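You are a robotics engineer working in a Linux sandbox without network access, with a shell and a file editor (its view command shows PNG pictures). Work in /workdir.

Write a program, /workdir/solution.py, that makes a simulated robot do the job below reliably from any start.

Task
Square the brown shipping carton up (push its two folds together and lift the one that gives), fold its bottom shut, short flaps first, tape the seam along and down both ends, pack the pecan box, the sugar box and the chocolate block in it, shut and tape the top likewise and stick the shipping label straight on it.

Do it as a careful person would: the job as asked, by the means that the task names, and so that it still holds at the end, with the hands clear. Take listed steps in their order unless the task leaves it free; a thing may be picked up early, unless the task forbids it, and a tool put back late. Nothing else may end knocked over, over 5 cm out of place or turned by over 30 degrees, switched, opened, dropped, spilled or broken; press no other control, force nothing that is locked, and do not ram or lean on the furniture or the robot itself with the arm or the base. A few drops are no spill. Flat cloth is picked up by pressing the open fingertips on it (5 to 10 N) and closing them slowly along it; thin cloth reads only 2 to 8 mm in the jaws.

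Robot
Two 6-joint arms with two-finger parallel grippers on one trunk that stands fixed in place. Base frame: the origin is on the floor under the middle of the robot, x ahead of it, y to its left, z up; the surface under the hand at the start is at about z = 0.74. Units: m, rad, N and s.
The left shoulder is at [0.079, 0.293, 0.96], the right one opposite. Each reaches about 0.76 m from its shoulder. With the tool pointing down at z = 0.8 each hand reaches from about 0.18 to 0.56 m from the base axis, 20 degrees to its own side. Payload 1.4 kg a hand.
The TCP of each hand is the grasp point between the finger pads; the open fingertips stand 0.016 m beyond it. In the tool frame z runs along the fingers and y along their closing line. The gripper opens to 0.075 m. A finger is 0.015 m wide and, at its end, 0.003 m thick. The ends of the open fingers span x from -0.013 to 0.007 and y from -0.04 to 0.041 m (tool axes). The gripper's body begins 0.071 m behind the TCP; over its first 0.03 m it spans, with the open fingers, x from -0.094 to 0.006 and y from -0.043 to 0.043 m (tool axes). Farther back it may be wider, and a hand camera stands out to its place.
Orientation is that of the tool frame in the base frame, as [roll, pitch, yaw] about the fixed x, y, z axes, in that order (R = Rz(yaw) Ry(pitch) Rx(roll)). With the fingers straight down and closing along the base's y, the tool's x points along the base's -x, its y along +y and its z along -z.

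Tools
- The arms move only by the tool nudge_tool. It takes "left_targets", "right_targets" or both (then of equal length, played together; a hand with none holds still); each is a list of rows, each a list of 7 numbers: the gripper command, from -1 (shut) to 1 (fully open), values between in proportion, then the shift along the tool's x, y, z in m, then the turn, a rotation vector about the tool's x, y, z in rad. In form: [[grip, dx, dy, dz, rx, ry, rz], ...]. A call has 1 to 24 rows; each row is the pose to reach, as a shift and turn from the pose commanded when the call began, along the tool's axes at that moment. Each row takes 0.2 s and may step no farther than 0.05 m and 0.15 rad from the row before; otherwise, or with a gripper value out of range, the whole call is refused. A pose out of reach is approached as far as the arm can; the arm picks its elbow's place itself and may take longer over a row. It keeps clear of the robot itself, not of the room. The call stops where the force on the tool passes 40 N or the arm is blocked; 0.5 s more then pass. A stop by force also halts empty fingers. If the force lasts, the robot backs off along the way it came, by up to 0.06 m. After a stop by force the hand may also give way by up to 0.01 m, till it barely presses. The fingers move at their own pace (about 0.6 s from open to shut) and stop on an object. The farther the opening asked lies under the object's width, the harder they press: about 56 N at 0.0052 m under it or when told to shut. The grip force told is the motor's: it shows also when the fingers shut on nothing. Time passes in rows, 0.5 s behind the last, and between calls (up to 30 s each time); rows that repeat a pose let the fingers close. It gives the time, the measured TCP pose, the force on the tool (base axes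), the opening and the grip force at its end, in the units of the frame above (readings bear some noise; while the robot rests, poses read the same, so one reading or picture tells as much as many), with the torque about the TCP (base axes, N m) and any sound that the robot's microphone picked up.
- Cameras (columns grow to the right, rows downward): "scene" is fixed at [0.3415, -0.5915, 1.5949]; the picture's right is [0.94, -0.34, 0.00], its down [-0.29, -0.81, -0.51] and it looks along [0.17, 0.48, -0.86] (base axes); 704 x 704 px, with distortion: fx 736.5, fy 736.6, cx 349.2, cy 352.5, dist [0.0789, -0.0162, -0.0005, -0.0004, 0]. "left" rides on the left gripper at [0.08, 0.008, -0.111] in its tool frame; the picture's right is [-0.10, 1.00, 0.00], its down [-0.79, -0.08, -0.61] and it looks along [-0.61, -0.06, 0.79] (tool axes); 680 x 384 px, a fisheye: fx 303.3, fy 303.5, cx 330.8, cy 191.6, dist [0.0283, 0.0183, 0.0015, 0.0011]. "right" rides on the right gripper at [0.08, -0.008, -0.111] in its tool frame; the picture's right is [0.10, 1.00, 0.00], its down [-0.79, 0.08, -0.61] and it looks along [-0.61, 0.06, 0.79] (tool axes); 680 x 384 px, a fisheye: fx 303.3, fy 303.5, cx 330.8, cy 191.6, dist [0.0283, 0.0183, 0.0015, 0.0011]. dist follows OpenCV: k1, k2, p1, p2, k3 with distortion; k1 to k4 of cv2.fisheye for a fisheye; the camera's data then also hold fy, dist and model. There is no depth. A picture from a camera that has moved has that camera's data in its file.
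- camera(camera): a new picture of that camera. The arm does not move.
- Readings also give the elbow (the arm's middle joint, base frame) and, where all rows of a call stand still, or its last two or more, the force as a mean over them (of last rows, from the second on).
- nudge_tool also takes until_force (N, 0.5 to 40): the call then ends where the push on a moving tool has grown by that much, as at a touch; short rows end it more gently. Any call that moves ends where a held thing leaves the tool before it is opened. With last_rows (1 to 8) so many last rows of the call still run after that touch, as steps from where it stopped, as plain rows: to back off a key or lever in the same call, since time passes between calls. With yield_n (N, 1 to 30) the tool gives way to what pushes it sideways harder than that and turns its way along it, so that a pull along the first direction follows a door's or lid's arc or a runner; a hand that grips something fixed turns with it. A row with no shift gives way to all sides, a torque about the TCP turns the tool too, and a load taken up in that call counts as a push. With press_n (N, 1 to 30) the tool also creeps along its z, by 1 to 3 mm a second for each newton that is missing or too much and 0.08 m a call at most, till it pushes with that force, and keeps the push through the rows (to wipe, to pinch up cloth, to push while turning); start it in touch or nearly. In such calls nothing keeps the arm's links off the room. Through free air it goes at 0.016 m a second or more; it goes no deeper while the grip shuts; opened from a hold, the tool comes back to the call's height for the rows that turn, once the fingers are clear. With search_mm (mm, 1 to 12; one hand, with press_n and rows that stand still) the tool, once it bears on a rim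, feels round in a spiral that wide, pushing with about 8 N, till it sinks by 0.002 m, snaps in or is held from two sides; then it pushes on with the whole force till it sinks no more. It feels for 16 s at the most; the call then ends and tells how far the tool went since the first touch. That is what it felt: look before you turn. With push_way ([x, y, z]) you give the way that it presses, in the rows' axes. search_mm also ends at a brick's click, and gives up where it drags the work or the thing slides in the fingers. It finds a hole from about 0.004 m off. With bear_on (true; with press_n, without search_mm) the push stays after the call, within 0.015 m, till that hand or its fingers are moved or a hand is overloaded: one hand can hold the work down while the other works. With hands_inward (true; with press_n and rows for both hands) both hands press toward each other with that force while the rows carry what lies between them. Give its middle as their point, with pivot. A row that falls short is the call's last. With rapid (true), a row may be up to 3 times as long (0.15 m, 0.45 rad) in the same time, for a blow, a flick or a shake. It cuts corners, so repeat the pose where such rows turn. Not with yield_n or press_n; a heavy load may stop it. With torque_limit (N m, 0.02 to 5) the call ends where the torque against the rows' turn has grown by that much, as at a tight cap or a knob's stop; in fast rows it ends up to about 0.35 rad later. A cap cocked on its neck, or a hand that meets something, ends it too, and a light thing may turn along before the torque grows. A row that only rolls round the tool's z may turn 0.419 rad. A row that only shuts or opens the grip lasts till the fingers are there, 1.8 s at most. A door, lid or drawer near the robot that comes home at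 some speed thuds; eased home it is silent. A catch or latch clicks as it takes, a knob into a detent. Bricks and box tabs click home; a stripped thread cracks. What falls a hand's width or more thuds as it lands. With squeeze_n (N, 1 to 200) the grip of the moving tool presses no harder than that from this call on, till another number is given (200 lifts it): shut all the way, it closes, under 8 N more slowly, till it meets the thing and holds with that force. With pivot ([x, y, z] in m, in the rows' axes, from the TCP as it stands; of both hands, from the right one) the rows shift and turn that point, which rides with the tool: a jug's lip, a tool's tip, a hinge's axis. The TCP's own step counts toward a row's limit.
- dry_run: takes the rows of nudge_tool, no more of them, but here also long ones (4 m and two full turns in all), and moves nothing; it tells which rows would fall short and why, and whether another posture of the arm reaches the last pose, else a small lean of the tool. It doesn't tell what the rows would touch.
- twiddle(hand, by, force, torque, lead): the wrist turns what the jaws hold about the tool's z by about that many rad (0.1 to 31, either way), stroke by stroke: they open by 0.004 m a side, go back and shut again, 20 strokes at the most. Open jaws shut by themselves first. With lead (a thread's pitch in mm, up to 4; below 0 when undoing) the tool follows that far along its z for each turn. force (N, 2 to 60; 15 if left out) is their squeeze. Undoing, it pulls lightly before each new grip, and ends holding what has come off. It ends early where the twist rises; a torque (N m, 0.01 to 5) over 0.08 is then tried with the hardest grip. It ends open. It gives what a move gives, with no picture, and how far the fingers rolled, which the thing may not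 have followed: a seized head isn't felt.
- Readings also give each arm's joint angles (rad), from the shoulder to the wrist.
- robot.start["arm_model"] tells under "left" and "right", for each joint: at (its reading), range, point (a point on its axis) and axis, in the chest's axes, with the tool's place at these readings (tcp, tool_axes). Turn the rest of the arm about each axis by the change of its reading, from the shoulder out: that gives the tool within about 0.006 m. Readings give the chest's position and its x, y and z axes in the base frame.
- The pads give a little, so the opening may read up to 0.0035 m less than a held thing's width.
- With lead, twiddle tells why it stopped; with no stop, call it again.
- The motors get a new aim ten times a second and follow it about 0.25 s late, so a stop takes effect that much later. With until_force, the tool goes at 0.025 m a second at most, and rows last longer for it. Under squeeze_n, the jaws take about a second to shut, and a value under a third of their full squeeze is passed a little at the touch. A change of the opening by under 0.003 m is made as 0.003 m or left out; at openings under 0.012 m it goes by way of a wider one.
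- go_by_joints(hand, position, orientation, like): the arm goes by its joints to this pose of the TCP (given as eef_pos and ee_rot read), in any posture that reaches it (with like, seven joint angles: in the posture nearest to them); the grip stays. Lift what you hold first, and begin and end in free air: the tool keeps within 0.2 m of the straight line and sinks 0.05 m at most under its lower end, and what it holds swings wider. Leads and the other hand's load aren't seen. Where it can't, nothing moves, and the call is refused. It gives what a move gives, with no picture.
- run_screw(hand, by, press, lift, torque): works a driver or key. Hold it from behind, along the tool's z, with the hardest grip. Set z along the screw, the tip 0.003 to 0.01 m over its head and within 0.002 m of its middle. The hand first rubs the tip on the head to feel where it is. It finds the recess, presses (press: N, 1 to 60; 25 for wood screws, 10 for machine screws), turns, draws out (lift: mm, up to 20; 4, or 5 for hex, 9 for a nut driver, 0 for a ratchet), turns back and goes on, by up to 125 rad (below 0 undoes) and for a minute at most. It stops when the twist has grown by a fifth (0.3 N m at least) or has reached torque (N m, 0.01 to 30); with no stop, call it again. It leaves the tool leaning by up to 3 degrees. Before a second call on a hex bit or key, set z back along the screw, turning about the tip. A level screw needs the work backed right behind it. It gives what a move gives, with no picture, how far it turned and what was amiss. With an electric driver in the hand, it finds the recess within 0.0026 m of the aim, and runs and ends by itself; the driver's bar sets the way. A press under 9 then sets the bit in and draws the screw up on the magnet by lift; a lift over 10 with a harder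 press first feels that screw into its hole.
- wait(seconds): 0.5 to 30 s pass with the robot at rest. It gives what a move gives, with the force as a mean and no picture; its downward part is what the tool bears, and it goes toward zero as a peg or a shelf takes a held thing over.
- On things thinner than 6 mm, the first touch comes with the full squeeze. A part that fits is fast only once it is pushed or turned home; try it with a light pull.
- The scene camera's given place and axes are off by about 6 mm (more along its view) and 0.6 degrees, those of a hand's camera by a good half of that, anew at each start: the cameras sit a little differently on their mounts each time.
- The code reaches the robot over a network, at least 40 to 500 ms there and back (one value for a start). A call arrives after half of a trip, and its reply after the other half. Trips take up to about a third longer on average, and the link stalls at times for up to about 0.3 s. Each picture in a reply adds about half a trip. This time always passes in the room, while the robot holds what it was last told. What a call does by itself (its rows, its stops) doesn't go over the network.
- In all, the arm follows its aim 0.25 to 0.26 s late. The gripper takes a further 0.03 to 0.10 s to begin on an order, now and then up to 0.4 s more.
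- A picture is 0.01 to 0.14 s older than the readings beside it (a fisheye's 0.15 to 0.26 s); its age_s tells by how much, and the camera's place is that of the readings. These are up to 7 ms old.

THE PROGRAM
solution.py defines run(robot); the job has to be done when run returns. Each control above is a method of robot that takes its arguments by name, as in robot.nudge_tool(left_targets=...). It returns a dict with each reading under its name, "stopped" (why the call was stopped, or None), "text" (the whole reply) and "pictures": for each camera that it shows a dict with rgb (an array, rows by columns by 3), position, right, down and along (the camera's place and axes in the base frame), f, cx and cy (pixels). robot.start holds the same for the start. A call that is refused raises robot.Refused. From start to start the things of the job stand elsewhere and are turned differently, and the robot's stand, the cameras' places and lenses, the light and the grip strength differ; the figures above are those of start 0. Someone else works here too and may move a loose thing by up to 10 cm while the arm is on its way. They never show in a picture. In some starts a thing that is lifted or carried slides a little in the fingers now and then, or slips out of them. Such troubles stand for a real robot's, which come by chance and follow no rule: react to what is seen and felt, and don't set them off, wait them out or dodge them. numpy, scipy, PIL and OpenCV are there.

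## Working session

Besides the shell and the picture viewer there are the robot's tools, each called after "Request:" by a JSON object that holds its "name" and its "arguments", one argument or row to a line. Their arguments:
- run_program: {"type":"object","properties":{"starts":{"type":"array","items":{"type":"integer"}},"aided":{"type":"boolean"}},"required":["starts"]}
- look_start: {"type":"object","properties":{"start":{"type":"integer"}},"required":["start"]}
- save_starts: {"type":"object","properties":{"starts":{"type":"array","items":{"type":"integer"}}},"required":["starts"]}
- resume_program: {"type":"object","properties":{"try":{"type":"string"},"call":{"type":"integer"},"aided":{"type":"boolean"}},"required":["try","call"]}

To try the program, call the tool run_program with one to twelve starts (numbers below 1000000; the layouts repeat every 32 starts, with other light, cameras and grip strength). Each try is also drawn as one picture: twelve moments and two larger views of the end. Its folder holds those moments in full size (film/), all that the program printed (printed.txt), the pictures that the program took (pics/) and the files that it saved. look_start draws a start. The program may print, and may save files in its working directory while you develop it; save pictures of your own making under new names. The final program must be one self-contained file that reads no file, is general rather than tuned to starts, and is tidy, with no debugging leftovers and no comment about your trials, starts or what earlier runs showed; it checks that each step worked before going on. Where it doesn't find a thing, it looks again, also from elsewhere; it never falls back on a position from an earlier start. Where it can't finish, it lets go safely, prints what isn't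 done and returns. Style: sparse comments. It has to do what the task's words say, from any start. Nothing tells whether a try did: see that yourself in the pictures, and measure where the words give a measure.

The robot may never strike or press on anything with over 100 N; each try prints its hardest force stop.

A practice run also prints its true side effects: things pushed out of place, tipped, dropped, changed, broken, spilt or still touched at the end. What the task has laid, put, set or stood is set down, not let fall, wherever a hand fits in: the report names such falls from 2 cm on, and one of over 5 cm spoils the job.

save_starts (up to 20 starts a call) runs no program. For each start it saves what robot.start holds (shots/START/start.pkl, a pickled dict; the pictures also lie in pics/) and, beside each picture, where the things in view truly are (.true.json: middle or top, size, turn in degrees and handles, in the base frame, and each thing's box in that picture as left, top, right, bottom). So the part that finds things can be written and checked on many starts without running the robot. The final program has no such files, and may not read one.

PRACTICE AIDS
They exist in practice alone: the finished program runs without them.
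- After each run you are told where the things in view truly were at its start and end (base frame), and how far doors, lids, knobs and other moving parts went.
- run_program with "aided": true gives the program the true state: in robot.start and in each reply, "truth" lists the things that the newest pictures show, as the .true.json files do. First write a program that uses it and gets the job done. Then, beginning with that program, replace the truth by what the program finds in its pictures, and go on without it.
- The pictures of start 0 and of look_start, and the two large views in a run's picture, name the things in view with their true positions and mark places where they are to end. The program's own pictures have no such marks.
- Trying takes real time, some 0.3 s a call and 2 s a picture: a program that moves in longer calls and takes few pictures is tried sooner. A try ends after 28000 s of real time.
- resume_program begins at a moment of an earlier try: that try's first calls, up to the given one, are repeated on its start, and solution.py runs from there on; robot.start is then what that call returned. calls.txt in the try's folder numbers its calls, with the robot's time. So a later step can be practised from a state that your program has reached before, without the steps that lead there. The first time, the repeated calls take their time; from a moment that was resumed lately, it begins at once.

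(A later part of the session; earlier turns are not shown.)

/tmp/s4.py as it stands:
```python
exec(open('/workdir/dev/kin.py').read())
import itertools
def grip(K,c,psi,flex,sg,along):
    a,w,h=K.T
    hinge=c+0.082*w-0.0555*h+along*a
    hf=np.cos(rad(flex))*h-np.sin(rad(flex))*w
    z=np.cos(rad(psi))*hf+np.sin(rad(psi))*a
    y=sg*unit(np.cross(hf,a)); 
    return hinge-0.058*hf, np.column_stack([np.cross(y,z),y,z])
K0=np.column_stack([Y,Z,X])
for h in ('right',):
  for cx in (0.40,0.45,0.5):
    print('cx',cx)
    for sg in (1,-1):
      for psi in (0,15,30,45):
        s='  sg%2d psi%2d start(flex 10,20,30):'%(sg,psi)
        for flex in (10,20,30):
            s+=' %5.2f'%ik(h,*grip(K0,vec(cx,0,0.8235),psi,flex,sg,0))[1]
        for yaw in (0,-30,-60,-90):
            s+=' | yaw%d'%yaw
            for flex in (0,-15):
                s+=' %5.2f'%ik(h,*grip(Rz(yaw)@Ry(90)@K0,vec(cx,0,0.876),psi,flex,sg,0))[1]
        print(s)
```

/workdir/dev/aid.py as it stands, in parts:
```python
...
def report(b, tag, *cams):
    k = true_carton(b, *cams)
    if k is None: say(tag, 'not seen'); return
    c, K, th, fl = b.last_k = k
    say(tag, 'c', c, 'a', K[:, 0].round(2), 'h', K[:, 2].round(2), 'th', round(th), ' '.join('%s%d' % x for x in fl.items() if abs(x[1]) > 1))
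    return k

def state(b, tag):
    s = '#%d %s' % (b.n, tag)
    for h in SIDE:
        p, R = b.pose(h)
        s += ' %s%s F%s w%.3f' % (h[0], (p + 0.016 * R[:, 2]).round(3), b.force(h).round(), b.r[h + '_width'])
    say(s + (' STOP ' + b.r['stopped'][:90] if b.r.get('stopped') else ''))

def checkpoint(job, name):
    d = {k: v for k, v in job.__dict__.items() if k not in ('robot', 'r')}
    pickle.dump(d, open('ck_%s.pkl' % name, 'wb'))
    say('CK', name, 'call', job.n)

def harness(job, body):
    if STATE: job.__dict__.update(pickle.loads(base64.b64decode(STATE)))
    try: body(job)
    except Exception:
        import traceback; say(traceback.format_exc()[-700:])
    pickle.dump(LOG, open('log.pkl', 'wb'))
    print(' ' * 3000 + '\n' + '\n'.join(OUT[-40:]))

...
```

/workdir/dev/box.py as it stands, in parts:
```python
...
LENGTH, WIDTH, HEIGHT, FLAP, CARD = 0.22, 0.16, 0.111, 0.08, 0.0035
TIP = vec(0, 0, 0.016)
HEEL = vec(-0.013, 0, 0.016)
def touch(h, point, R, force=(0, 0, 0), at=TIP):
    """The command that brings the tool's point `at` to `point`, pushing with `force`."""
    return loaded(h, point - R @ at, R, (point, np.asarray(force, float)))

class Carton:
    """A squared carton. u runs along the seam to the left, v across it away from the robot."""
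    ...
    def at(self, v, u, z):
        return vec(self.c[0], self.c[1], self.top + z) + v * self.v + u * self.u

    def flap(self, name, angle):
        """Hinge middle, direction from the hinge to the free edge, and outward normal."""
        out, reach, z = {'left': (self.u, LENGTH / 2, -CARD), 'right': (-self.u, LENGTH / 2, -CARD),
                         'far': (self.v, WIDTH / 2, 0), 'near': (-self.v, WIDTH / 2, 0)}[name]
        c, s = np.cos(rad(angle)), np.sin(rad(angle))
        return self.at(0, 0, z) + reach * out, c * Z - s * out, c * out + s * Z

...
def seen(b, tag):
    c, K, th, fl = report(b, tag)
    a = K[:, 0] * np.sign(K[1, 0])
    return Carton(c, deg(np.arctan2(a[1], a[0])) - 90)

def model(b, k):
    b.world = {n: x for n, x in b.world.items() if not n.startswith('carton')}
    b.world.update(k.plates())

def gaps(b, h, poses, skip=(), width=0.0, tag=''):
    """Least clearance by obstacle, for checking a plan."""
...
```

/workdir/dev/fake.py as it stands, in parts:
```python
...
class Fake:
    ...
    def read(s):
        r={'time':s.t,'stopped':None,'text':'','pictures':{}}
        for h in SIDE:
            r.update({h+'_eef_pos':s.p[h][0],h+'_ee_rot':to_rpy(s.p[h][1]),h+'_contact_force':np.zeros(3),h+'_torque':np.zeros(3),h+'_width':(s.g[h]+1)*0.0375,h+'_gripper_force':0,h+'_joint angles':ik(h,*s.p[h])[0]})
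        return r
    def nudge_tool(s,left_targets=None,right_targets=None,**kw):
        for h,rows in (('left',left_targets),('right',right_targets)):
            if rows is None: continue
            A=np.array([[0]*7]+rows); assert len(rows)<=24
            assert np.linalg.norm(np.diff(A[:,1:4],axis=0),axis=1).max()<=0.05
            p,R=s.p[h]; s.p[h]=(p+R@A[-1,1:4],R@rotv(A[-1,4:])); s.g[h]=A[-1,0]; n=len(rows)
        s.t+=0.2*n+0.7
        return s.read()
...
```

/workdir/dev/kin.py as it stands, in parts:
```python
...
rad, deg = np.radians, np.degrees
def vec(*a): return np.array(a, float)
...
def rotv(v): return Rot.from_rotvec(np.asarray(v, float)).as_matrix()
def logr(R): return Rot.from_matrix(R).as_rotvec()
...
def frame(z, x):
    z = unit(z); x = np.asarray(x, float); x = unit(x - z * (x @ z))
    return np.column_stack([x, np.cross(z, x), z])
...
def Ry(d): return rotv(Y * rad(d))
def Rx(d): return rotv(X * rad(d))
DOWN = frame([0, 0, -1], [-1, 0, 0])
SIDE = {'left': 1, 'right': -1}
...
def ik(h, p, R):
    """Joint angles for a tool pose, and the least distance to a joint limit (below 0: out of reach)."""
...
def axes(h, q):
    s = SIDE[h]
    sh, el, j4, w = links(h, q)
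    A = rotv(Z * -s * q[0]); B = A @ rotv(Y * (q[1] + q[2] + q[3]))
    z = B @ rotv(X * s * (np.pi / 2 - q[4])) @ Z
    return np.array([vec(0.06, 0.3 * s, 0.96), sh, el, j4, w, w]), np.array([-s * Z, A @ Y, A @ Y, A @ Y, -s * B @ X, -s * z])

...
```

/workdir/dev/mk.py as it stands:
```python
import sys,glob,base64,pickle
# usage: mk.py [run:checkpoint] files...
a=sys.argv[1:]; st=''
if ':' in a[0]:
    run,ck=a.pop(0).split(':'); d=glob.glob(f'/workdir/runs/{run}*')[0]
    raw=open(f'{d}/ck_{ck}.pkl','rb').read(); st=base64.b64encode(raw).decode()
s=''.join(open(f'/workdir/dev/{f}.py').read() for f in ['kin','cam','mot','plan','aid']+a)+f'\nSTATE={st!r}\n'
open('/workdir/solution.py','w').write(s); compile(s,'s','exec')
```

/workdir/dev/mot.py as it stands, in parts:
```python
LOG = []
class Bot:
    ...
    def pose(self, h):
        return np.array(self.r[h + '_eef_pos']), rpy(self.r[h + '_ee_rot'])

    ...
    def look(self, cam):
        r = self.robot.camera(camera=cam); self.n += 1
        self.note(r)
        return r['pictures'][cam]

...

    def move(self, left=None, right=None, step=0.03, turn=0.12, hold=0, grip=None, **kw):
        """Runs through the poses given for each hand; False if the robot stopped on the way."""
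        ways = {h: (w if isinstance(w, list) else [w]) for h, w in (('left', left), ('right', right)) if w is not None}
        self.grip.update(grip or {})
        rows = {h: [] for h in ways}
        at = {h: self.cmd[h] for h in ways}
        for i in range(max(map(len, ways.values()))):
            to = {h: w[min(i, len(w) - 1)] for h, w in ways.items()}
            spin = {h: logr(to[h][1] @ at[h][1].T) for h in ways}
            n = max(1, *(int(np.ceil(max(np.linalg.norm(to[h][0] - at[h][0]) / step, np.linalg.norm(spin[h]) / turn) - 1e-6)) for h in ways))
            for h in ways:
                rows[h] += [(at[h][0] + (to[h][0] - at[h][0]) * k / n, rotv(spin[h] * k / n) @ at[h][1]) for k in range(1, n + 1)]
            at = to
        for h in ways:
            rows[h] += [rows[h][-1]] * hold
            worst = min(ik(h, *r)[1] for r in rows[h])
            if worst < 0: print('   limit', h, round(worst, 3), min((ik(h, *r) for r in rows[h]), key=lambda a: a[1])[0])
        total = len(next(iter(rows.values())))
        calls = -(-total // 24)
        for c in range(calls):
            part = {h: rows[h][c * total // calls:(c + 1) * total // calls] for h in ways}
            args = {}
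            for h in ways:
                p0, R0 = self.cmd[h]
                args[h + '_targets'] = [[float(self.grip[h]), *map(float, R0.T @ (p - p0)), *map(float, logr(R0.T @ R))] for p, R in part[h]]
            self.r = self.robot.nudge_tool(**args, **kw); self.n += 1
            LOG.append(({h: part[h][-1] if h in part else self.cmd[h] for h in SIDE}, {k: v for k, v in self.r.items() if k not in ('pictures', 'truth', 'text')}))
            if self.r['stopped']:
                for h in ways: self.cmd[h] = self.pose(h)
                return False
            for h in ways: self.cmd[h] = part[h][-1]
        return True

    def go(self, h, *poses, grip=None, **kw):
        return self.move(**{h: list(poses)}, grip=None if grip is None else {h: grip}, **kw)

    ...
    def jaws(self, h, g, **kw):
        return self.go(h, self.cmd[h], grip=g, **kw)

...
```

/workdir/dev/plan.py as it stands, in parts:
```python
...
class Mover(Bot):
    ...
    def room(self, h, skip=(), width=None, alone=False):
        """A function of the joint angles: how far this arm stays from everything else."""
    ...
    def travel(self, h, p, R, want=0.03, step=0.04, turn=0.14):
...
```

```bash
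cd /workdir; cat > /tmp/s3.py <<'E'
exec(''.join(open(f'/workdir/dev/{f}.py').read() for f in ['kin','cam','mot','plan','box']))
ROL=vec(0.1415,-0.051,0)
def gunpose(u,beta,roller):
    b=rad(beta); xg=-u*np.cos(b)-Z*np.sin(b); yg=-u*np.sin(b)+Z*np.cos(b)
    G=np.column_stack([xg,yg,np.cross(xg,yg)]); return roller-G@ROL,G
def tool(g,G,al,flip=1,hx=-0.06):
    z=-G[:,2]*np.cos(rad(al))+G[:,0]*np.sin(rad(al))
    return g+G@vec(hx,-0.017,0),frame(z,G[:,0]*flip)
def heel_down(k,tilt):
    t=rad(tilt)
    return frame(-k.u*np.sin(t)-Z*np.cos(t),-k.u*np.cos(t)+Z*np.sin(t))
M=lambda h,W:min(ik(h,*w)[1] for w in W)
for cz in (0.876,0.80):
 for cx,cy in ((0.38,0),(0.43,0),(0.43,-0.05),(0.48,0),(0.43,0.05)):
  print(cz,cx,cy)
  for yaw in (0,10,20,30,40,50):
    k=Carton([cx,cy,cz],yaw)
    heel=M('left',[touch('left',k.at(-0.028,u,z),heel_down(k,t),at=HEEL) for u,z,t in ((0.15,0.05,42),(0.055,0,30),(-0.05,0,40))])
    def pinch(phi,psi,sg,back=0):
        hinge,d,n=k.flap('far',phi)
        z=-d*np.cos(rad(psi))+k.u*np.sin(rad(psi)); y=sg*n
        return hinge+0.055*d-0.09*k.u-back*z,np.column_stack([np.cross(y,z),y,z])
    pin=[M('right',[pinch(a,psi,sg) for a in (0,30,60,75)]+[pinch(0,psi,sg,0.06)]) for sg in (1,-1) for psi in (40,55,70)]
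    gun=[M('right',[tool(*gunpose(k.u,be,k.at(0,s,z)),al) for s,z,be in [(-0.124,-0.05,88),(-0.124,0.01,85),(0,0.015,55),(0.124,0.01,45),(0.124,-0.06,40)]]) for al in (-15,0,15)]
    print('  ',yaw,'heel %.2f'%heel,'pinch',np.round(pin,2),'gun',np.round(gun,2))
E
python3 /tmp/s3.py
```

```text
0.876 0.38 0
   0 heel -0.26 pinch [0.22 0.28 0.21 0.1  0.26 0.28] gun [ 0.28 -0.5  -3.3 ]
   10 heel -0.48 pinch [-0.09 -0.04 -0.14 -0.34 -0.17 -0.27] gun [ 0.3   0.33 -1.56]
   20 heel -0.67 pinch [-0.79 -0.71 -0.82 -1.13 -1.04 -1.13] gun [ 0.36  0.44 -0.22]
   30 heel -0.86 pinch [-1.89 -1.98 -2.18 -2.03 -2.17 -2.4 ] gun [0.35 0.55 0.38]
   40 heel -1.03 pinch [-2.98 -3.23 -3.48 -2.91 -3.26 -3.6 ] gun [0.28 0.68 0.48]
   50 heel -0.97 pinch [-4.03 -4.41 -4.71 -3.73 -4.27 -4.72] gun [0.21 0.61 0.6 ]
0.876 0.43 0
   0 heel -0.19 pinch [ 0.05  0.21  0.24 -0.31  0.07  0.2 ] gun [ 0.28 -0.84 -3.12]
   10 heel -0.40 pinch [-0.75 -0.52 -0.51 -1.26 -0.95 -0.86] gun [ 0.34  0.31 -1.56]
   20 heel -0.60 pinch [-1.95 -1.92 -2.08 -2.24 -2.21 -2.37] gun [ 0.35  0.53 -0.26]
   30 heel -0.78 pinch [-3.15 -3.31 -3.56 -3.21 -3.44 -3.75] gun [0.34 0.66 0.47]
   40 heel -0.96 pinch [-4.32 -4.65 -4.96 -4.15 -4.6  -5.03] gun [0.31 0.7  0.59]
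   50 heel -1.04 pinch [-5.43 -5.9  -6.26 -5.02 -5.67 -6.21] gun [0.23 0.61 0.72]
0.876 0.43 -0.05
   0 heel -0.29 pinch [-0.07 -0.   -0.08 -0.32 -0.14 -0.2 ] gun [ 0.32  0.33 -1.82]
   10 heel -0.50 pinch [-0.82 -0.72 -0.82 -1.19 -1.07 -1.14] gun [ 0.37  0.44 -0.44]
   20 heel -0.68 pinch [-1.95 -2.02 -2.21 -2.11 -2.22 -2.45] gun [0.35 0.56 0.38]
   30 heel -0.86 pinch [-3.06 -3.3  -3.55 -3.01 -3.34 -3.68] gun [0.3  0.68 0.49]
   40 heel -1.03 pinch [-4.13 -4.51 -4.81 -3.85 -4.38 -4.83] gun [0.23 0.62 0.6 ]
   50 heel -0.98 pinch [-5.12 -5.63 -5.98 -4.62 -5.32 -5.87] gun [0.17 0.57 0.73]
0.876 0.48 0
   0 heel -0.12 pinch [-0.63 -0.19  0.04 -1.33 -0.76 -0.31] gun [-0.26 -1.27 -3.27]
   10 heel -0.34 pinch [-1.9  -1.7  -1.73 -2.38 -2.11 -2.07] gun [ 0.34 -0.18 -1.77]
   20 heel -0.54 pinch [-3.21 -3.24 -3.45 -3.45 -3.49 -3.71] gun [ 0.36  0.62 -0.45]
   30 heel -0.72 pinch [-4.52 -4.74 -5.05 -4.51 -4.82 -5.21] gun [0.37 0.76 0.56]
   40 heel -0.90 pinch [-5.77 -6.18 -6.55 -5.5  -6.06 -6.57] gun [0.35 0.72 0.69]
   50 heel -1.06 pinch [-6.94 -7.5  -7.92 -6.42 -7.18 -7.81] gun [0.26 0.63 0.84]
0.876 0.43 0.05
   0 heel -0.06 pinch [ 0.15  0.12 -0.03 -0.43  0.24  0.34] gun [-0.94 -1.98 -4.57]
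   10 heel -0.29 pinch [-0.78 -0.4  -0.26 -1.42 -0.93 -0.6 ] gun [ 0.25 -0.9  -2.79]
   20 heel -0.50 pinch [-2.04 -1.9  -1.98 -2.47 -2.27 -2.31] gun [ 0.35  0.32 -1.35]
   30 heel -0.69 pinch [-3.34 -3.41 -3.64 -3.52 -3.62 -3.89] gun [0.36 0.64 0.07]
   40 heel -0.87 pinch [-4.62 -4.88 -5.2  -4.55 -4.91 -5.33] gun [0.37 0.78 0.58]
   50 heel -1.04 pinch [-5.84 -6.28 -6.65 -5.52 -6.11 -6.65] gun [0.32 0.69 0.71]
0.8 0.38 0
   0 heel -0.26 pinch [-0.05  0.02  0.11 -0.09 -0.15 -0.14] gun [-0.31 -0.15 -2.51]
   10 heel -0.48 pinch [ 0.13  0.24  0.09 -0.    0.02  0.05] gun [-0.19  0.29 -0.8 ]
   20 heel -0.67 pinch [-0.18 -0.37 -0.55 -0.3  -0.39 -0.61] gun [-0.14  0.35  0.28]
   30 heel -0.86 pinch [-1.19 -1.48 -1.92 -1.13 -1.41 -1.85] gun [-0.11  0.44  0.38]
   40 heel -1.03 pinch [-2.29 -2.74 -3.25 -2.01 -2.51 -3.07] gun [-0.08  0.43  0.48]
   50 heel -0.97 pinch [-3.34 -3.93 -4.5  -2.84 -3.53 -4.21] gun [-0.11  0.3   0.6 ]
0.8 0.43 0
   0 heel -0.19 pinch [0.13 0.2  0.24 0.07 0.03 0.05] gun [-0.2  -0.49 -2.35]
   10 heel -0.40 pinch [-0.06 -0.05 -0.34 -0.35 -0.23 -0.37] gun [-0.12  0.41 -0.83]
   20 heel -0.60 pinch [-1.24 -1.4  -1.79 -1.33 -1.43 -1.79] gun [-0.07  0.51  0.36]
   30 heel -0.78 pinch [-2.45 -2.8  -3.3  -2.31 -2.68 -3.2 ] gun [-0.03  0.56  0.47]
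   40 heel -0.96 pinch [-3.63 -4.16 -4.73 -3.26 -3.85 -4.51] gun [0.01 0.44 0.59]
   50 heel -1.04 pinch [-4.74 -5.42 -6.04 -4.13 -4.94 -5.7 ] gun [-0.08  0.31  0.72]
0.8 0.43 -0.05
   0 heel -0.29 pinch [0.14 0.24 0.15 0.01 0.03 0.1 ] gun [-0.19  0.31 -1.06]
   10 heel -0.50 pinch [-0.2  -0.34 -0.53 -0.29 -0.36 -0.57] gun [-0.13  0.37  0.28]
   20 heel -0.68 pinch [-1.24 -1.51 -1.95 -1.21 -1.46 -1.9 ] gun [-0.1   0.46  0.38]
   30 heel -0.86 pinch [-2.36 -2.8  -3.32 -2.11 -2.59 -3.15] gun [-0.07  0.46  0.49]
   40 heel -1.03 pinch [-3.44 -4.03 -4.59 -2.96 -3.64 -4.32] gun [-0.08  0.32  0.6 ]
   50 heel -0.98 pinch [-4.44 -5.16 -5.77 -3.73 -4.6  -5.38] gun [-0.22  0.2   0.7 ]
0.8 0.48 0
   0 heel -0.12 pinch [ 0.12  0.26  0.27 -0.43  0.14  0.22] gun [-0.21 -0.93 -2.53]
   10 heel -0.34 pinch [-1.19 -1.17 -1.42 -1.48 -1.33 -1.46] gun [-0.04  0.35 -1.06]
   20 heel -0.54 pinch [-2.51 -2.72 -3.17 -2.55 -2.71 -3.14] gun [0.01 0.57 0.36]
   30 heel -0.72 pinch [-3.82 -4.24 -4.8  -3.61 -4.06 -4.66] gun [0.06 0.6  0.56]
   40 heel -0.90 pinch [-5.08 -5.69 -6.32 -4.61 -5.31 -6.05] gun [0.1  0.46 0.69]
   50 heel -1.06 pinch [-6.26 -7.03 -7.7  -5.53 -6.45 -7.31] gun [-0.04  0.33  0.77]
0.8 0.43 0.05
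   0 heel -0.06 pinch [ 0.15  0.12 -0.03  0.15  0.08  0.06] gun [-0.93 -1.68 -3.8 ]
   10 heel -0.29 pinch [ 0.01  0.14  0.11 -0.52 -0.09  0.06] gun [-0.1  -0.55 -2.06]
   20 heel -0.50 pinch [-1.33 -1.37 -1.68 -1.56 -1.49 -1.71] gun [-0.04  0.51 -0.65]
   30 heel -0.69 pinch [-2.63 -2.9  -3.37 -2.62 -2.85 -3.32] gun [0.01 0.57 0.46]
   40 heel -0.87 pinch [-3.92 -4.38 -4.95 -3.66 -4.16 -4.79] gun [0.06 0.57 0.58]
   50 heel -1.04 pinch [-5.15 -5.79 -6.42 -4.63 -5.38 -6.13] gun [0.05 0.42 0.71]
```

```bash
cd /workdir; python3 - <<'E'
s=open('/tmp/s3.py').read()
s=s.replace("frame(-k.u*np.sin(t)-Z*np.cos(t),-k.u*np.cos(t)+Z*np.sin(t))","frame(k.u*np.sin(t)-Z*np.cos(t),k.u*np.cos(t)+Z*np.sin(t))")
s=s.replace("M('left',[touch('left',k.at(-0.028,u,z)","M('right',[touch('right',k.at(-0.028,-u,z)")
s=s.replace("+k.u*np.sin(rad(psi))","-k.u*np.sin(rad(psi))").replace("-0.09*k.u","+0.09*k.u").replace("pin=[M('right'","pin=[M('left'")
s=s.replace("(0,10,20,30,40,50)","(15,25,35,45)").replace("(0.43,-0.05),(0.48,0),(0.43,0.05)","(0.43,-0.05),(0.48,0)")
open('/tmp/s4.py','w').write(s)
E
python3 /tmp/s4.py
```

```text
0.876 0.38 0
   15 heel 0.09 pinch [ 0.26  0.17  0.13 -0.05 -0.11 -0.32] gun [ 0.33  0.38 -0.86]
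   25 heel -0.14 pinch [ 0.31  0.16  0.08 -0.27 -0.35 -0.56] gun [0.37 0.5  0.33]
   35 heel -0.62 pinch [ 0.41  0.22  0.08 -0.5  -0.58 -0.75] gun [0.32 0.62 0.43]
   45 heel -0.65 pinch [ 0.36  0.32  0.13 -0.75 -0.8  -0.9 ] gun [0.24 0.65 0.54]
0.876 0.43 0
   15 heel -0.01 pinch [ 0.34  0.32  0.21 -0.02 -0.09 -0.3 ] gun [ 0.35  0.47 -0.88]
   25 heel -0.54 pinch [ 0.43  0.31  0.16 -0.24 -0.33 -0.55] gun [0.35 0.6  0.41]
   35 heel -0.59 pinch [ 0.51  0.34  0.14 -0.46 -0.55 -0.73] gun [0.34 0.73 0.53]
   45 heel -0.63 pinch [ 0.48  0.42  0.16 -0.7  -0.76 -0.88] gun [0.27 0.65 0.65]
0.876 0.43 -0.05
   15 heel -0.13 pinch [ 0.4   0.36  0.24 -0.16 -0.25 -0.48] gun [0.36 0.5  0.31]
   25 heel -0.60 pinch [ 0.58  0.37  0.2  -0.38 -0.48 -0.68] gun [0.33 0.62 0.43]
   35 heel -0.64 pinch [ 0.64  0.42  0.2  -0.6  -0.68 -0.83] gun [0.26 0.66 0.54]
   45 heel -0.68 pinch [ 0.42  0.53  0.25 -0.83 -0.88 -0.95] gun [0.2  0.59 0.66]
0.876 0.48 0
   15 heel -0.27 pinch [ 0.14  0.4   0.31 -0.   -0.07 -0.29] gun [ 0.35  0.44 -1.09]
   25 heel -0.50 pinch [ 0.44  0.37  0.24 -0.22 -0.31 -0.54] gun [0.37 0.69 0.31]
   35 heel -0.56 pinch [ 0.61  0.39  0.21 -0.44 -0.53 -0.72] gun [0.38 0.78 0.62]
   45 heel -0.61 pinch [ 0.6   0.45  0.22 -0.66 -0.73 -0.86] gun [0.3  0.67 0.76]
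0.8 0.38 0
   15 heel 0.09 pinch [-0.08 -0.31 -0.43 -0.29 -0.3  -0.32] gun [-0.16  0.31 -0.01]
   25 heel 0.13 pinch [ 0.03 -0.3  -0.54 -0.35 -0.48 -0.56] gun [-0.12  0.39  0.33]
   35 heel -0.18 pinch [ 0.23 -0.2  -0.55 -0.5  -0.59 -0.75] gun [-0.09  0.5   0.43]
   45 heel -0.52 pinch [ 0.36  0.   -0.44 -0.75 -0.8  -0.9 ] gun [-0.07  0.36  0.54]
0.8 0.43 0
   15 heel 0.17 pinch [ 0.04 -0.12 -0.2  -0.08 -0.09 -0.3 ] gun [-0.09  0.47 -0.17]
   25 heel -0.08 pinch [ 0.1  -0.14 -0.31 -0.24 -0.33 -0.55] gun [-0.05  0.55  0.41]
   35 heel -0.46 pinch [ 0.23 -0.09 -0.35 -0.46 -0.55 -0.73] gun [-0.01  0.51  0.53]
   45 heel -0.51 pinch [ 0.47  0.03 -0.3  -0.7  -0.76 -0.88] gun [-0.02  0.37  0.65]
0.8 0.43 -0.05
   15 heel 0.15 pinch [ 0.16 -0.02 -0.13 -0.16 -0.25 -0.48] gun [-0.11  0.41  0.33]
   25 heel -0.18 pinch [ 0.24 -0.01 -0.2  -0.38 -0.48 -0.68] gun [-0.08  0.52  0.43]
   35 heel -0.51 pinch [ 0.4   0.06 -0.2  -0.6  -0.68 -0.83] gun [-0.05  0.39  0.54]
   45 heel -0.55 pinch [ 0.42  0.2  -0.13 -0.83 -0.88 -0.95] gun [-0.15  0.26  0.66]
0.8 0.48 0
   15 heel 0.08 pinch [ 0.16  0.04 -0.02 -0.   -0.07 -0.29] gun [-0.01  0.56 -0.4 ]
   25 heel -0.37 pinch [ 0.2   0.   -0.12 -0.22 -0.31 -0.54] gun [0.04 0.58 0.5 ]
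   35 heel -0.44 pinch [ 0.29  0.02 -0.17 -0.44 -0.53 -0.72] gun [0.08 0.54 0.62]
   45 heel -0.50 pinch [ 0.46  0.11 -0.16 -0.66 -0.73 -0.86] gun [0.03 0.39 0.76]
```

```bash
cd /workdir; cat >> dev/box.py <<'E'

def pinch(k, name, angle, along, lean, roll, depth=0.025, back=0):
    """A pose of the jaws across a flap; lean turns the fingers in the flap's plane."""
    hinge, d, n = k.flap(name, angle)
    side = k.u if name in ('near', 'far') else k.v
    z = -d * np.cos(rad(lean)) + side * np.sin(rad(lean))
    return hinge + (FLAP - depth) * d + along * side - back * z, np.column_stack([np.cross(roll * n, z), roll * n, z])

def margin(h, poses):
    return min(ik(h, *pose)[1] for pose in poses)

def swivel(b, k, centre, yaw):
    steps = [Carton([*(k.c[:2] + (vec(*centre) - k.c[:2]) * t), k.c[2]], k.yaw + (yaw - k.yaw) * t) for t in np.linspace(0, 1, 5)]
    def plan(h, name, along, lean, flex, roll):
        way = [pinch(s, name, flex, along, lean, roll) for s in steps]
        way = [pinch(k, name, flex, along, lean, roll, back=0.06), *way, pinch(steps[-1], name, flex, along, lean, roll, back=0.06)]
        return min(0.4, margin(h, way)) - abs(flex) * 0.005 - abs(along) - abs(lean) * 0.001, h, way
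    m, h, way = max((plan(*o) for o in itertools.product(SIDE, ('near', 'far'), (-0.05, 0, 0.05), (-40, -20, 0, 20, 40), (0, -12), (1, -1))), key=lambda r: r[0])
    b.jaws(h, 0.5); b.travel(h, *way[0]); b.go(h, way[1], step=0.015); b.jaws(h, -1)
    b.go(h, *way[2:-1], step=0.015, turn=0.1); b.jaws(h, 0.5); b.go(h, way[-1])
E
cat > dev/e13.py <<'E'
def body(b):
    k=seen(b,'start'); model(b,k)
    swivel(b,k,(0.43,-0.02),22)
    k=seen(b,'turned'); model(b,k); checkpoint(b,'turned')
    def S(h,phi,off=0,F=0):
        s=SIDE[h]; hinge,d,n=k.flap(h,phi)
        R=k.R@Ry(-12)@Rx(-s*np.interp(phi,[30,100],[40,28] if h=='left' else [40,5]))@DOWN
        return touch(h,hinge+0.055*d+(0.003+off)*n-(0.03 if h=='right' else 0.0)*k.v,R,-F*n,vec(0,-s*0.039,0.016) if h=='right' else TIP)
    def span(z,F=0,u=0): return touch('right',k.at(-0.03,u,z),k.R@Ry(-12)@DOWN,-F*Z)
    sh=('carton flap left','carton flap right')
    for h in SIDE: gaps(b,h,[S(h,a) for a in (0,45,90)],sh,0.075*(h=='right'))
    gaps(b,'right',[span(-0.006)],sh,0.075)
    for h in SIDE: b.jaws(h,-SIDE[h]); b.travel(h,*S(h,0,0.035))
    W=((0,),(20,0,2),(45,0,4),(70,0,4))
    b.move(left=[S('left',*w) for w in W+((100,0,4),)],right=[S('right',*w) for w in W+((88,0,3),)],step=0.015); state(b,'90'); report(b,'90'); b.look('right')
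    b.go('right',span(0.003,2,-0.06),span(0.003,2),step=0.015); state(b,'over'); report(b,'over'); b.look('right')
    b.go('right',span(-0.006,5),step=0.015); state(b,'down'); report(b,'down')
    p,R=b.cmd['left']; b.go('left',(p-0.05*R[:,2]+0.02*k.u,R),(p-0.1*R[:,2]+0.06*k.u,R)); state(b,'alone'); k=seen(b,'alone'); b.look('left'); b.look('right')
    k.angles.update(left=90,right=90); model(b,k)
    checkpoint(b,'held')
    def P(a,F=0,back=0,lean=-40): return touch('left',*pinch(k,'far',a,0.085,lean,1,back=back),-F*Z,np.zeros(3))
    for lean in (-30,-40,-55):
        gaps(b,'left',[P(a,lean=lean) for a in (0,30,60)]+[P(0,0,0.06,lean)],('carton flap far',),0.004,lean)
        print([round(b.room('left',('carton',),0.004)(ik('left',*P(a,lean=lean))[0]),3) for a in (0,30,45,60)])
    b.jaws('left',0.4); b.travel('left',*P(0,0,0.06)); b.go('left',P(0),step=0.015); b.jaws('left',-1); state(b,'pinch'); report(b,'pinch')
    for a in (15,30,50):
        b.go('left',P(a,3),step=0.01); state(b,a); report(b,a)
    checkpoint(b,'far')
def run(robot): harness(Mover(robot),body)
E
python3 dev/mk.py 021:stood box e13; python3 dev/fake.py 0.43 -0.02 0.876 112 -1
```

```text
CK turned call 76
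  gaps  left {'margin': 0.961, 'flap near': 0.004, 'flap far': -0.005}
  gaps  right {'margin': -0.006, 'wall right': 0.016}
  gaps  right {'margin': 0.365}
Traceback (most recent call last):
  File "/workdir/solution.py", line 386, in harness
    try: body(job)
         ~~~~^^^^^
  File "/workdir/solution.py", line 493, in body
    for h in SIDE: b.jaws(h,-SIDE[h]); b.travel(h,*S(h,0,0.035))
                                       ~~~~~~~~^^^^^^^^^^^^^^^^^
  File "/workdir/solution.py", line 323, in travel
    if margin < 0: raise RuntimeError('the %s hand cannot reach %s' % (h, p.round(2)))
                   ^^^^^^^^^^^^^^^^^^^^^^^^^^^^^^^^^^^^^^^^^^^^^^^^^^^^^^^^^^^^^^^^^^^
RuntimeError: the right hand cannot reach [ 0.48 -0.2   0.97]
```

```bash
cd /workdir; sed -i "s/R=k.R@Ry(-12)@Rx(-s\*np.interp(phi,\[30,100\],\[40,28\] if h=='left' else \[40,5\]))@DOWN/R=k.R@Ry(-12 if h=='left' else -np.interp(phi,[30,90],[22,14]))@Rx(-s*np.interp(phi,[30,100],[40,28] if h=='left' else [30,3]))@DOWN/; s/-(0.03 if h=='right' else 0.0)\*k.v/-(0.025 if h=='right' else 0.015)*k.v/" dev/e13.py; python3 dev/mk.py 021:stood box e13; python3 dev/fake.py 0.43 -0.02 0.876 112 -1
```

```text
CK turned call 76
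  gaps  left {'margin': 0.975, 'flap near': 0.009, 'flap far': 0.01}
  gaps  right {'margin': 0.354, 'wall right': 0.017}
  gaps  right {'margin': 0.365}
CK held call 88
  gaps -30 left {'margin': 0.252, 'flap left': 0.015, 'flap near': -0.019}
[np.float64(-0.012), np.float64(-0.008), np.float64(-0.017), np.float64(-0.017)]
  gaps -40 left {'margin': 0.512, 'flap left': 0.016, 'flap near': -0.014}
[np.float64(0.003), np.float64(-0.001), np.float64(-0.003), np.float64(-0.012)]
  gaps -55 left {'margin': 0.492, 'flap left': 0.017, 'flap near': -0.016}
[np.float64(0.021), np.float64(0.004), np.float64(0.005), np.float64(0.005)]
CK far call 95
```

```bash
cd /workdir; sed -i "s/def P(a,F=0,back=0,lean=-40): return touch('left',\*pinch(k,'far',a,0.085/def P(a,F=0,back=0,lean=-50): return touch('left',*pinch(k,'far',a,0.093/; s/for lean in (-30,-40,-55)/for lean in (-50,)/; s/for a in (0,30,60)\]/for a in (0,30,50)]/; s/k.R@Ry(-12)@DOWN,-F\*Z/k.R@Ry(-12)@Rx(4)@DOWN,-F*Z/" dev/e13.py; python3 dev/mk.py 021:stood box e13; python3 dev/fake.py 0.43 -0.02 0.876 112 -1
```

```text
CK turned call 76
  gaps  left {'margin': 0.975, 'flap near': 0.009, 'flap far': 0.01}
  gaps  right {'margin': 0.354, 'wall right': 0.017}
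  gaps  right {'margin': 0.4, 'flap near': 0.02}
CK held call 88
  gaps -50 left {'margin': 0.627, 'flap near': -0.006}
[np.float64(0.034), np.float64(0.016), np.float64(0.016), np.float64(0.012)]
CK far call 95
```

Request:
{"name": "resume_program", "arguments": {
  "try": "021_start27",
  "call": 69,
  "aided": true
}}

```text
start 27: the program ran to its end; ended at 141 s after 36 calls; force stops 0; side effects: kit carton back bottom is still touched; kit carton right bottom is still touched; picture: runs/025_start27/film.png
truly, at the start (base frame, m): brown shipping carton middle [0.425, 0.1, 0.742], turned -90.0 degrees; pecan box middle [0.436, 0.316, 0.762], turned 87.0 degrees; brown shipping carton inside top [0.375, 0.1, 0.823], turned -90.0 degrees; sugar box middle [0.275, -0.273, 0.762], turned 75.0 degrees; chocolate block middle [0.29, 0.36, 0.753], turned -92.0 degrees; shipping label middle [0.518, 0.31, 0.815], turned -90.0 degrees; brown shipping carton back bottom flap middle [0.329, -0.06, 0.751], turned to 0.0 degrees (shut 90.0, open 0.0); brown shipping carton right bottom flap middle [0.333, -0.09, 0.745], turned to -0.0 degrees (shut 90.0, open 0.0); brown shipping carton left bottom flap middle [0.333, 0.13, 0.748], turned to 0.0 degrees (shut 90.0, open 0.0); brown shipping carton back wall middle [0.425, -0.06, 0.751], turned to 178.0 degrees (shut 90.0, open 0.0); brown shipping carton front bottom flap middle [0.329, 0.1, 0.742], turned to 0.0 degrees (shut 90.0, open 0.0); brown shipping carton left wall middle [0.425, 0.13, 0.748], turned to 2.0 degrees (shut 90.0, open 0.0); label feeder middle [0.544, 0.31, 0.777], turned -90.0 degrees; brown shipping carton right wall middle [0.425, -0.09, 0.745], turned to 2.0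 degrees (shut 90.0, open 0.0); brown shipping carton left top flap middle [0.517, 0.13, 0.748], turned to 0.0 degrees (shut 90.0, open 0.0); brown shipping carton back top flap middle [0.521, -0.06, 0.751], turned to 0.0 degrees (shut 90.0, open 0.0)
truly, at the end (base frame, m): brown shipping carton middle [0.318, -0.042, 0.872], turned -66.0 degrees; pecan box middle [0.436, 0.316, 0.762], turned 87.0 degrees; brown shipping carton inside top [0.387, -0.012, 0.929], turned -66.0 degrees; sugar box middle [0.275, -0.273, 0.762], turned 75.0 degrees; chocolate block middle [0.29, 0.36, 0.753], turned -92.0 degrees; shipping label middle [0.518, 0.31, 0.815], turned -90.0 degrees; brown shipping carton right bottom flap middle [0.416, -0.081, 0.948], turned to 66.5 degrees (shut 90.0, open 0.0); brown shipping carton left bottom flap middle [0.353, 0.059, 0.955], turned to 53.6 degrees (shut 90.0, open 0.0); brown shipping carton right wall middle [0.438, -0.113, 0.88], turned to 89.3 degrees (shut 90.0, open 0.0); brown shipping carton front bottom flap middle [0.308, -0.047, 0.967], turned to -1.4 degrees (shut 90.0, open 0.0); brown shipping carton back bottom flap middle [0.455, 0.016, 0.984], turned to 5.1 degrees (shut 90.0, open 0.0); brown shipping carton left wall middle [0.348, 0.092, 0.88], turned to 89.3 degrees (shut 90.0, open 0.0); brown shipping carton back wall middle [0.467, 0.021, 0.888], turned to 90.7 degrees (shut 90.0, open 0.0); brown shipping carton right top flap middle [0.446, -0.109, 0.788], turned to -0.0 degrees (shut 90.0, open 0.0); brown shipping carton front top flap middle [0.336, -0.034, 0.778], turned to 14.4 degrees (shut 90.0, open 0.0); brown shipping carton back top flap middle [0.476, 0.025, 0.793], turned to 0.1 degrees (shut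 90.0, open 0.0)
truly, parts that move: brown shipping carton back bottom flap turns from 90 (shut) to 0 (open) degrees: 0 at the start, -10.6 to 9.3 on the way, 5.1 at the end; brown shipping carton right bottom flap turns from 90 (shut) to 0 (open) degrees: -0 at the start, -0 to 85.4 on the way, 66.5 at the end; brown shipping carton left bottom flap turns from 90 (shut) to 0 (open) degrees: 0 at the start, 0 to 95.1 on the way, 53.6 at the end; brown shipping carton back wall turns from 90 (shut) to 0 (open) degrees: 178 at the start, 86.5 to 178 on the way, 90.7 at the end; brown shipping carton front bottom flap turns from 90 (shut) to 0 (open) degrees: 0 at the start, -2.4 to 0.3 on the way, -1.4 at the end; brown shipping carton left wall turns from 90 (shut) to 0 (open) degrees: 2 at the start, 2 to 93.5 on the way, 89.3 at the end; brown shipping carton right wall turns from 90 (shut) to 0 (open) degrees: 2 at the start, 2 to 93.5 on the way, 89.3 at the end; brown shipping carton left top flap turns from 90 (shut) to 0 (open) degrees: 0 at the start, 0 to 0 on the way, -0 at the end
                                                                                                                                                                                                                                                                                                                                                                                                                                                                                                                                                                                                                                                                                                                                                                                                                                                
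start c [ 0.425 -0.     0.876] a [-0.03  1.    0.  ] h [-0. -0. -1.] th 81 
turned c [ 0.425 -0.014  0.876] a [-0.38  0.93  0.  ] h [-0. -0. -1.] th 82 fb-2
CK turned call 78
#83 90 l[0.391 0.039 0.921] F[-1.  2.  4.] w0.000 r[ 0.443 -0.114  0.932] F[ 0. -2.  3.] w0.074
90 c [ 0.427 -0.02   0.876] a [-0.36  0.93  0.  ] h [-0. -0. -1.] th 88 fb-2 lb95 rb85
#86 over l[0.391 0.039 0.92 ] F[1. 1. 1.] w0.000 r[ 0.407 -0.053  0.938] F[ 1. -3.  4.] w0.075
over c [0.416 0.006 0.876] a [-0.32  0.95  0.  ] h [-0. -0. -1.] th 88 lb94 rb60
#89 down l[0.391 0.039 0.92 ] F[-0.  2.  2.] w0.000 r[ 0.407 -0.052  0.936] F[-0. -4.  8.] w0.075
down c [0.416 0.006 0.876] a [-0.32  0.95  0.  ] h [-0. -0. -1.] th 88 lb94 rb66
#91 alone l[0.331 0.127 0.991] F[ 1. -0. -0.] w0.000 r[ 0.407 -0.052  0.936] F[ 1. -3. 11.] w0.075
alone c [0.416 0.006 0.876] a [-0.32  0.95  0.  ] h [-0. -0. -1.] th 88 lb53 rb66
CK held call 94
#98 pinch l[0.466 0.108 0.978] F[1. 1. 1.] w0.003 r[ 0.406 -0.051  0.936] F[ 1. -2. 10.] w0.075
pinch c [0.414 0.007 0.876] a [-0.32  0.95  0.  ] h [-0. -0. -1.] th 88 bb2 lb53 rb66
#100 15 l[0.444 0.108 0.98 ] F[ 2.  3. 12.] w0.005 r[ 0.391 -0.055  0.935] F[-0. -2.  5.] w0.075
15 c [0.398 0.005 0.878] a [-0.34  0.94 -0.  ] h [ 0.03  0.01 -1.  ] th 89 bb5 ft9 lb53 rb66
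#102 30 l[0.439 0.105 0.981] F[ 0.  9. 15.] w0.012 r[ 0.385 -0.058  0.934] F[-3. -3.  7.] w0.075
30 c [0.391 0.002 0.879] a [-0.35  0.94 -0.  ] h [ 0.06  0.02 -1.  ] th 89 bb5 ft12 lb54 rb66
#104 50 l[0.435 0.091 0.985] F[-2.  9. 15.] w0.024 r[ 0.39  -0.07   0.933] F[-1. -6.  6.] w0.075
50 c [ 0.393 -0.011  0.88 ] a [-0.4   0.92  0.  ] h [ 0.09  0.04 -1.  ] th 89 bb5 ft14 lb54 rb66
CK far call 105
```

```bash
cd /workdir; python3 - <<'E'
s=open('dev/mot.py').read()
old=s[s.index("    def move(self"):s.index("    def go(self")]
new='''    def move(self, left=None, right=None, step=0.03, turn=0.12, hold=0, grip=None, **kw):
        """Runs through the poses (place, axes[, grip]) given for each hand; False if the robot stopped on the way."""
        ways = {h: (w if isinstance(w, list) else [w]) for h, w in (('left', left), ('right', right)) if w is not None}
        self.grip.update(grip or {})
        rows = {h: [] for h in ways}
        at = {h: (*self.cmd[h], self.grip[h]) for h in ways}
        for i in range(max(map(len, ways.values()))):
            to = {h: (*w[min(i, len(w) - 1)], at[h][2])[:3] for h, w in ways.items()}
            spin = {h: logr(to[h][1] @ at[h][1].T) for h in ways}
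            n = max(1, *(int(np.ceil(max(np.linalg.norm(to[h][0] - at[h][0]) / step, np.linalg.norm(spin[h]) / turn) - 1e-6)) for h in ways))
            for h in ways:
                (p, R, g), (p1, _, g1) = at[h], to[h]
                rows[h] += [(p + (p1 - p) * t, rotv(spin[h] * t) @ R, g + (g1 - g) * t) for t in np.arange(1, n + 1) / n]
            at = to
        for h in ways:
            rows[h] += [rows[h][-1]] * hold
            worst = min((ik(h, *r[:2]) for r in rows[h]), key=lambda a: a[1])
            if worst[1] < 0: print('   limit', h, round(worst[1], 3), worst[0])
        total = len(next(iter(rows.values())))
        calls = -(-total // 24)
        for c in range(calls):
            part = {h: rows[h][c * total // calls:(c + 1) * total // calls] for h in ways}
            args = {}
            for h in ways:
                p0, R0 = self.cmd[h]
                args[h + '_targets'] = [[float(np.clip(g, -1, 1)), *map(float, R0.T @ (p - p0)), *map(float, logr(R0.T @ R))] for p, R, g in part[h]]
            self.r = self.robot.nudge_tool(**args, **kw); self.n += 1
            LOG.append(({h: part[h][-1] if h in part else self.cmd[h] for h in SIDE}, {k: v for k, v in self.r.items() if k not in ('pictures', 'truth', 'text')}))
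            for h in ways:
                self.cmd[h] = self.pose(h) if self.r['stopped'] else part[h][-1][:2]
                self.grip[h] = part[h][-1][2]
            if self.r['stopped']: return False
        return True

'''
open('dev/mot.py','w').write(s.replace(old,new))
E
cat > dev/e13.py <<'E'
def body(b):
    k=seen(b,'turned'); model(b,k)
    def S(h,phi,off=0,F=0):
        s=SIDE[h]; hinge,d,n=k.flap(h,phi)
        R=k.R@Ry(-12 if h=='left' else -np.interp(phi,[30,90],[22,14]))@Rx(-s*np.interp(phi,[30,100],[40,28] if h=='left' else [30,3]))@DOWN
        return touch(h,hinge+0.055*d+(0.004+off)*n-(0.025 if h=='right' else 0.015)*k.v,R,-F*n)
    def span(z,F=0,u=0): return touch('right',k.at(-0.03,u,z),k.R@Ry(-12)@Rx(4)@DOWN,-F*Z)
    for h in SIDE: b.jaws(h,-1); b.travel(h,*S(h,0,0.035))
    W=((0,),(20,0,2),(45,0,4),(70,0,4))
    b.move(left=[S('left',*w) for w in W+((102,0,4),)],right=[S('right',*w) for w in W+((90,0,4),)],step=0.015); state(b,'90'); report(b,'90'); b.look('right')
    b.go('right',(*span(0.0,4,-0.055),-0.7),(*span(0.0,4,-0.015),1),span(0.0,4),step=0.006); state(b,'over'); report(b,'over'); b.look('right')
    b.go('right',span(-0.008,7),step=0.015); state(b,'down'); report(b,'down')
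    p,R=b.cmd['left']; b.go('left',(p-0.05*R[:,2]+0.02*k.u,R),(p-0.1*R[:,2]+0.06*k.u,R)); state(b,'alone'); k=seen(b,'alone'); b.look('left'); b.look('right')
    k.angles.update(left=90,right=90); model(b,k)
    checkpoint(b,'held')
    def P(a,F=0,back=0,lean=-50): return touch('left',*pinch(k,'far',a,0.09,lean,1,back=back,depth=0.03),-F*Z,np.zeros(3))
    b.jaws('left',0.4); b.travel('left',*P(0,0,0.06)); b.go('left',P(0),step=0.015); b.jaws('left',-1); state(b,'pinch'); report(b,'pinch')
    for a in (15,30,50):
        b.go('left',P(a,3),step=0.01); state(b,a); report(b,a)
    checkpoint(b,'far')
def run(robot): harness(Mover(robot),body)
E
python3 dev/mk.py 025:turned box e13; python3 dev/fake.py 0.43 -0.02 0.876 112 -1
```

```text
CK held call 90
CK far call 97
```

Request:
{"name": "resume_program", "arguments": {
  "try": "025_start27",
  "call": 78,
  "aided": true
}}

```text
start 27: the program ran to its end; ended at 143 s after 28 calls; force stops 0; side effects: kit carton back bottom is still touched; kit carton left bottom is still touched; picture: runs/026_start27/film.png
truly, at the start (base frame, m): brown shipping carton middle [0.425, 0.1, 0.742], turned -90.0 degrees; pecan box middle [0.436, 0.316, 0.762], turned 87.0 degrees; brown shipping carton inside top [0.375, 0.1, 0.823], turned -90.0 degrees; sugar box middle [0.275, -0.273, 0.762], turned 75.0 degrees; chocolate block middle [0.29, 0.36, 0.753], turned -92.0 degrees; shipping label middle [0.518, 0.31, 0.815], turned -90.0 degrees; brown shipping carton back bottom flap middle [0.329, -0.06, 0.751], turned to 0.0 degrees (shut 90.0, open 0.0); brown shipping carton right bottom flap middle [0.333, -0.09, 0.745], turned to -0.0 degrees (shut 90.0, open 0.0); brown shipping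 carton left bottom flap middle [0.333, 0.13, 0.748], turned to 0.0 degrees (shut 90.0, open 0.0); brown shipping carton back wall middle [0.425, -0.06, 0.751], turned to 178.0 degrees (shut 90.0, open 0.0); brown shipping carton front bottom flap middle [0.329, 0.1, 0.742], turned to 0.0 degrees (shut 90.0, open 0.0); brown shipping carton left wall middle [0.425, 0.13, 0.748], turned to 2.0 degrees (shut 90.0, open 0.0); label feeder middle [0.544, 0.31, 0.777], turned -90.0 degrees; brown shipping carton right wall middle [0.425, -0.09, 0.745], turned to 2.0 degrees (shut 90.0, open 0.0); brown shipping carton left top flap middle [0.517, 0.13, 0.748], turned to 0.0 degrees (shut 90.0, open 0.0); brown shipping carton back top flap middle [0.521, -0.06, 0.751], turned to 0.0 degrees (shut 90.0, open 0.0)
truly, at the end (base frame, m): brown shipping carton middle [0.342, -0.066, 0.873], turned -62.0 degrees; pecan box middle [0.436, 0.316, 0.762], turned 87.0 degrees; brown shipping carton inside top [0.407, -0.031, 0.933], turned -62.0 degrees; sugar box middle [0.275, -0.273, 0.762], turned 75.0 degrees; chocolate block middle [0.29, 0.36, 0.753], turned -92.0 degrees; shipping label middle [0.518, 0.31, 0.815], turned -90.0 degrees; brown shipping carton front bottom flap middle [0.329, -0.072, 0.968], turned to -1.4 degrees (shut 90.0, open 0.0); brown shipping carton right bottom flap middle [0.446, -0.098, 0.922], turned to 109.9 degrees (shut 90.0, open 0.0); brown shipping carton left bottom flap middle [0.367, 0.034, 0.959], turned to 53.0 degrees (shut 90.0, open 0.0); brown shipping carton back bottom flap middle [0.472, -0.005, 0.989], turned to 7.7 degrees (shut 90.0, open 0.0); brown shipping carton right wall middle [0.467, -0.13, 0.884], turned to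 87.3 degrees (shut 90.0, open 0.0); brown shipping carton back wall middle [0.488, 0.004, 0.895], turned to 92.7 degrees (shut 90.0, open 0.0); brown shipping carton left wall middle [0.363, 0.068, 0.884], turned to 87.2 degrees (shut 90.0, open 0.0); brown shipping carton front top flap middle [0.359, -0.057, 0.779], turned to 9.2 degrees (shut 90.0, open 0.0); brown shipping carton right top flap middle [0.478, -0.124, 0.792], turned to -0.0 degrees (shut 90.0, open 0.0); brown shipping carton back top flap middle [0.5, 0.01, 0.8], turned to 0.3 degrees (shut 90.0, open 0.0)
truly, parts that move: brown shipping carton back bottom flap turns from 90 (shut) to 0 (open) degrees: 0 at the start, -1.5 to 7.7 on the way, 7.7 at the end; brown shipping carton right bottom flap turns from 90 (shut) to 0 (open) degrees: -0 at the start, -0 to 109.9 on the way, 109.9 at the end; brown shipping carton left bottom flap turns from 90 (shut) to 0 (open) degrees: 0 at the start, 0 to 91.7 on the way, 53 at the end; brown shipping carton back wall turns from 90 (shut) to 0 (open) degrees: 178 at the start, 92.4 to 178 on the way, 92.7 at the end; brown shipping carton front bottom flap turns from 90 (shut) to 0 (open) degrees: 0 at the start, -2.4 to 0.3 on the way, -1.4 at the end; brown shipping carton left wall turns from 90 (shut) to 0 (open) degrees: 2 at the start, 2 to 87.6 on the way, 87.2 at the end; brown shipping carton right wall turns from 90 (shut) to 0 (open) degrees: 2 at the start, 2 to 87.6 on the way, 87.3 at the end; brown shipping carton left top flap turns from 90 (shut) to 0 (open) degrees: 0 at the start, 0 to 0 on the way, -0 at the end
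                                                                                                                                                                                                                                                                                                                                                                                                                                                                                                                                                                                                                                                                                                                                                                                                                                                                                        
turned c [ 0.425 -0.014  0.876] a [-0.38  0.93  0.  ] h [-0. -0. -1.] th 82 fb-2
#84 90 l[0.393 0.04  0.923] F[0. 2. 3.] w0.000 r[ 0.432 -0.091  0.939] F[-0. -2.  6.] w0.000
90 c [ 0.43  -0.019  0.876] a [-0.36  0.93  0.  ] h [-0. -0. -1.] th 88 bb-2 fb-2 lb92 rb84
#87 over l[0.393 0.039 0.924] F[-0.  1.  3.] w0.000 r[ 0.408 -0.046  0.932] F[ 0. -2.  4.] w0.075
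over c [ 0.428 -0.019  0.876] a [-0.35  0.94  0.  ] h [-0. -0. -1.] th 88 bb-2 fb-2 lb92 rb92
#90 down l[0.393 0.039 0.923] F[-1.  2.  4.] w0.000 r[ 0.403 -0.042  0.918] F[2. 0. 6.] w0.075
down c [ 0.428 -0.019  0.876] a [-0.35  0.94  0.  ] h [-0. -0. -1.] th 88 bb-2 fb-2 lb92 rb110
#92 alone l[0.332 0.129 0.99 ] F[ 1. -2.  1.] w0.000 r[ 0.401 -0.039  0.917] F[ 1. -1.  3.] w0.075
alone c [ 0.428 -0.019  0.876] a [-0.36  0.93  0.  ] h [-0. -0. -1.] th 88 bb-2 fb-2 lb52 rb110
CK held call 95
#99 pinch l[0.475 0.083 0.973] F[1. 1. 1.] w0.003 r[ 0.4   -0.039  0.916] F[ 1. -1.  3.] w0.075
pinch c [ 0.426 -0.019  0.876] a [-0.37  0.93  0.  ] h [-0. -0. -1.] th 87 bb3 lb52 rb110
#101 15 l[0.458 0.079 0.975] F[ 0.  2. 10.] w0.003 r[ 0.391 -0.042  0.917] F[-1.  0.  6.] w0.074
15 c [ 0.417 -0.021  0.879] a [-0.39  0.92  0.  ] h [ 0.04  0.02 -1.  ] th 87 bb7 ft6 lb52 rb110
#103 30 l[0.448 0.074 0.981] F[-1.  7. 16.] w0.010 r[ 0.383 -0.046  0.917] F[-2. -2.  6.] w0.074
30 c [ 0.409 -0.024  0.882] a [-0.39  0.92  0.  ] h [ 0.09  0.04 -1.  ] th 87 bb8 ft7 lb53 rb110
#105 50 l[0.449 0.065 0.986] F[-3. 10. 14.] w0.023 r[ 0.387 -0.046  0.916] F[-2. -6.  6.] w0.074
50 c [ 0.415 -0.031  0.884] a [-0.47  0.88 -0.  ] h [ 0.12  0.06 -0.99] th 87 bb8 ft9 lb53 rb110
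CK far call 106
```

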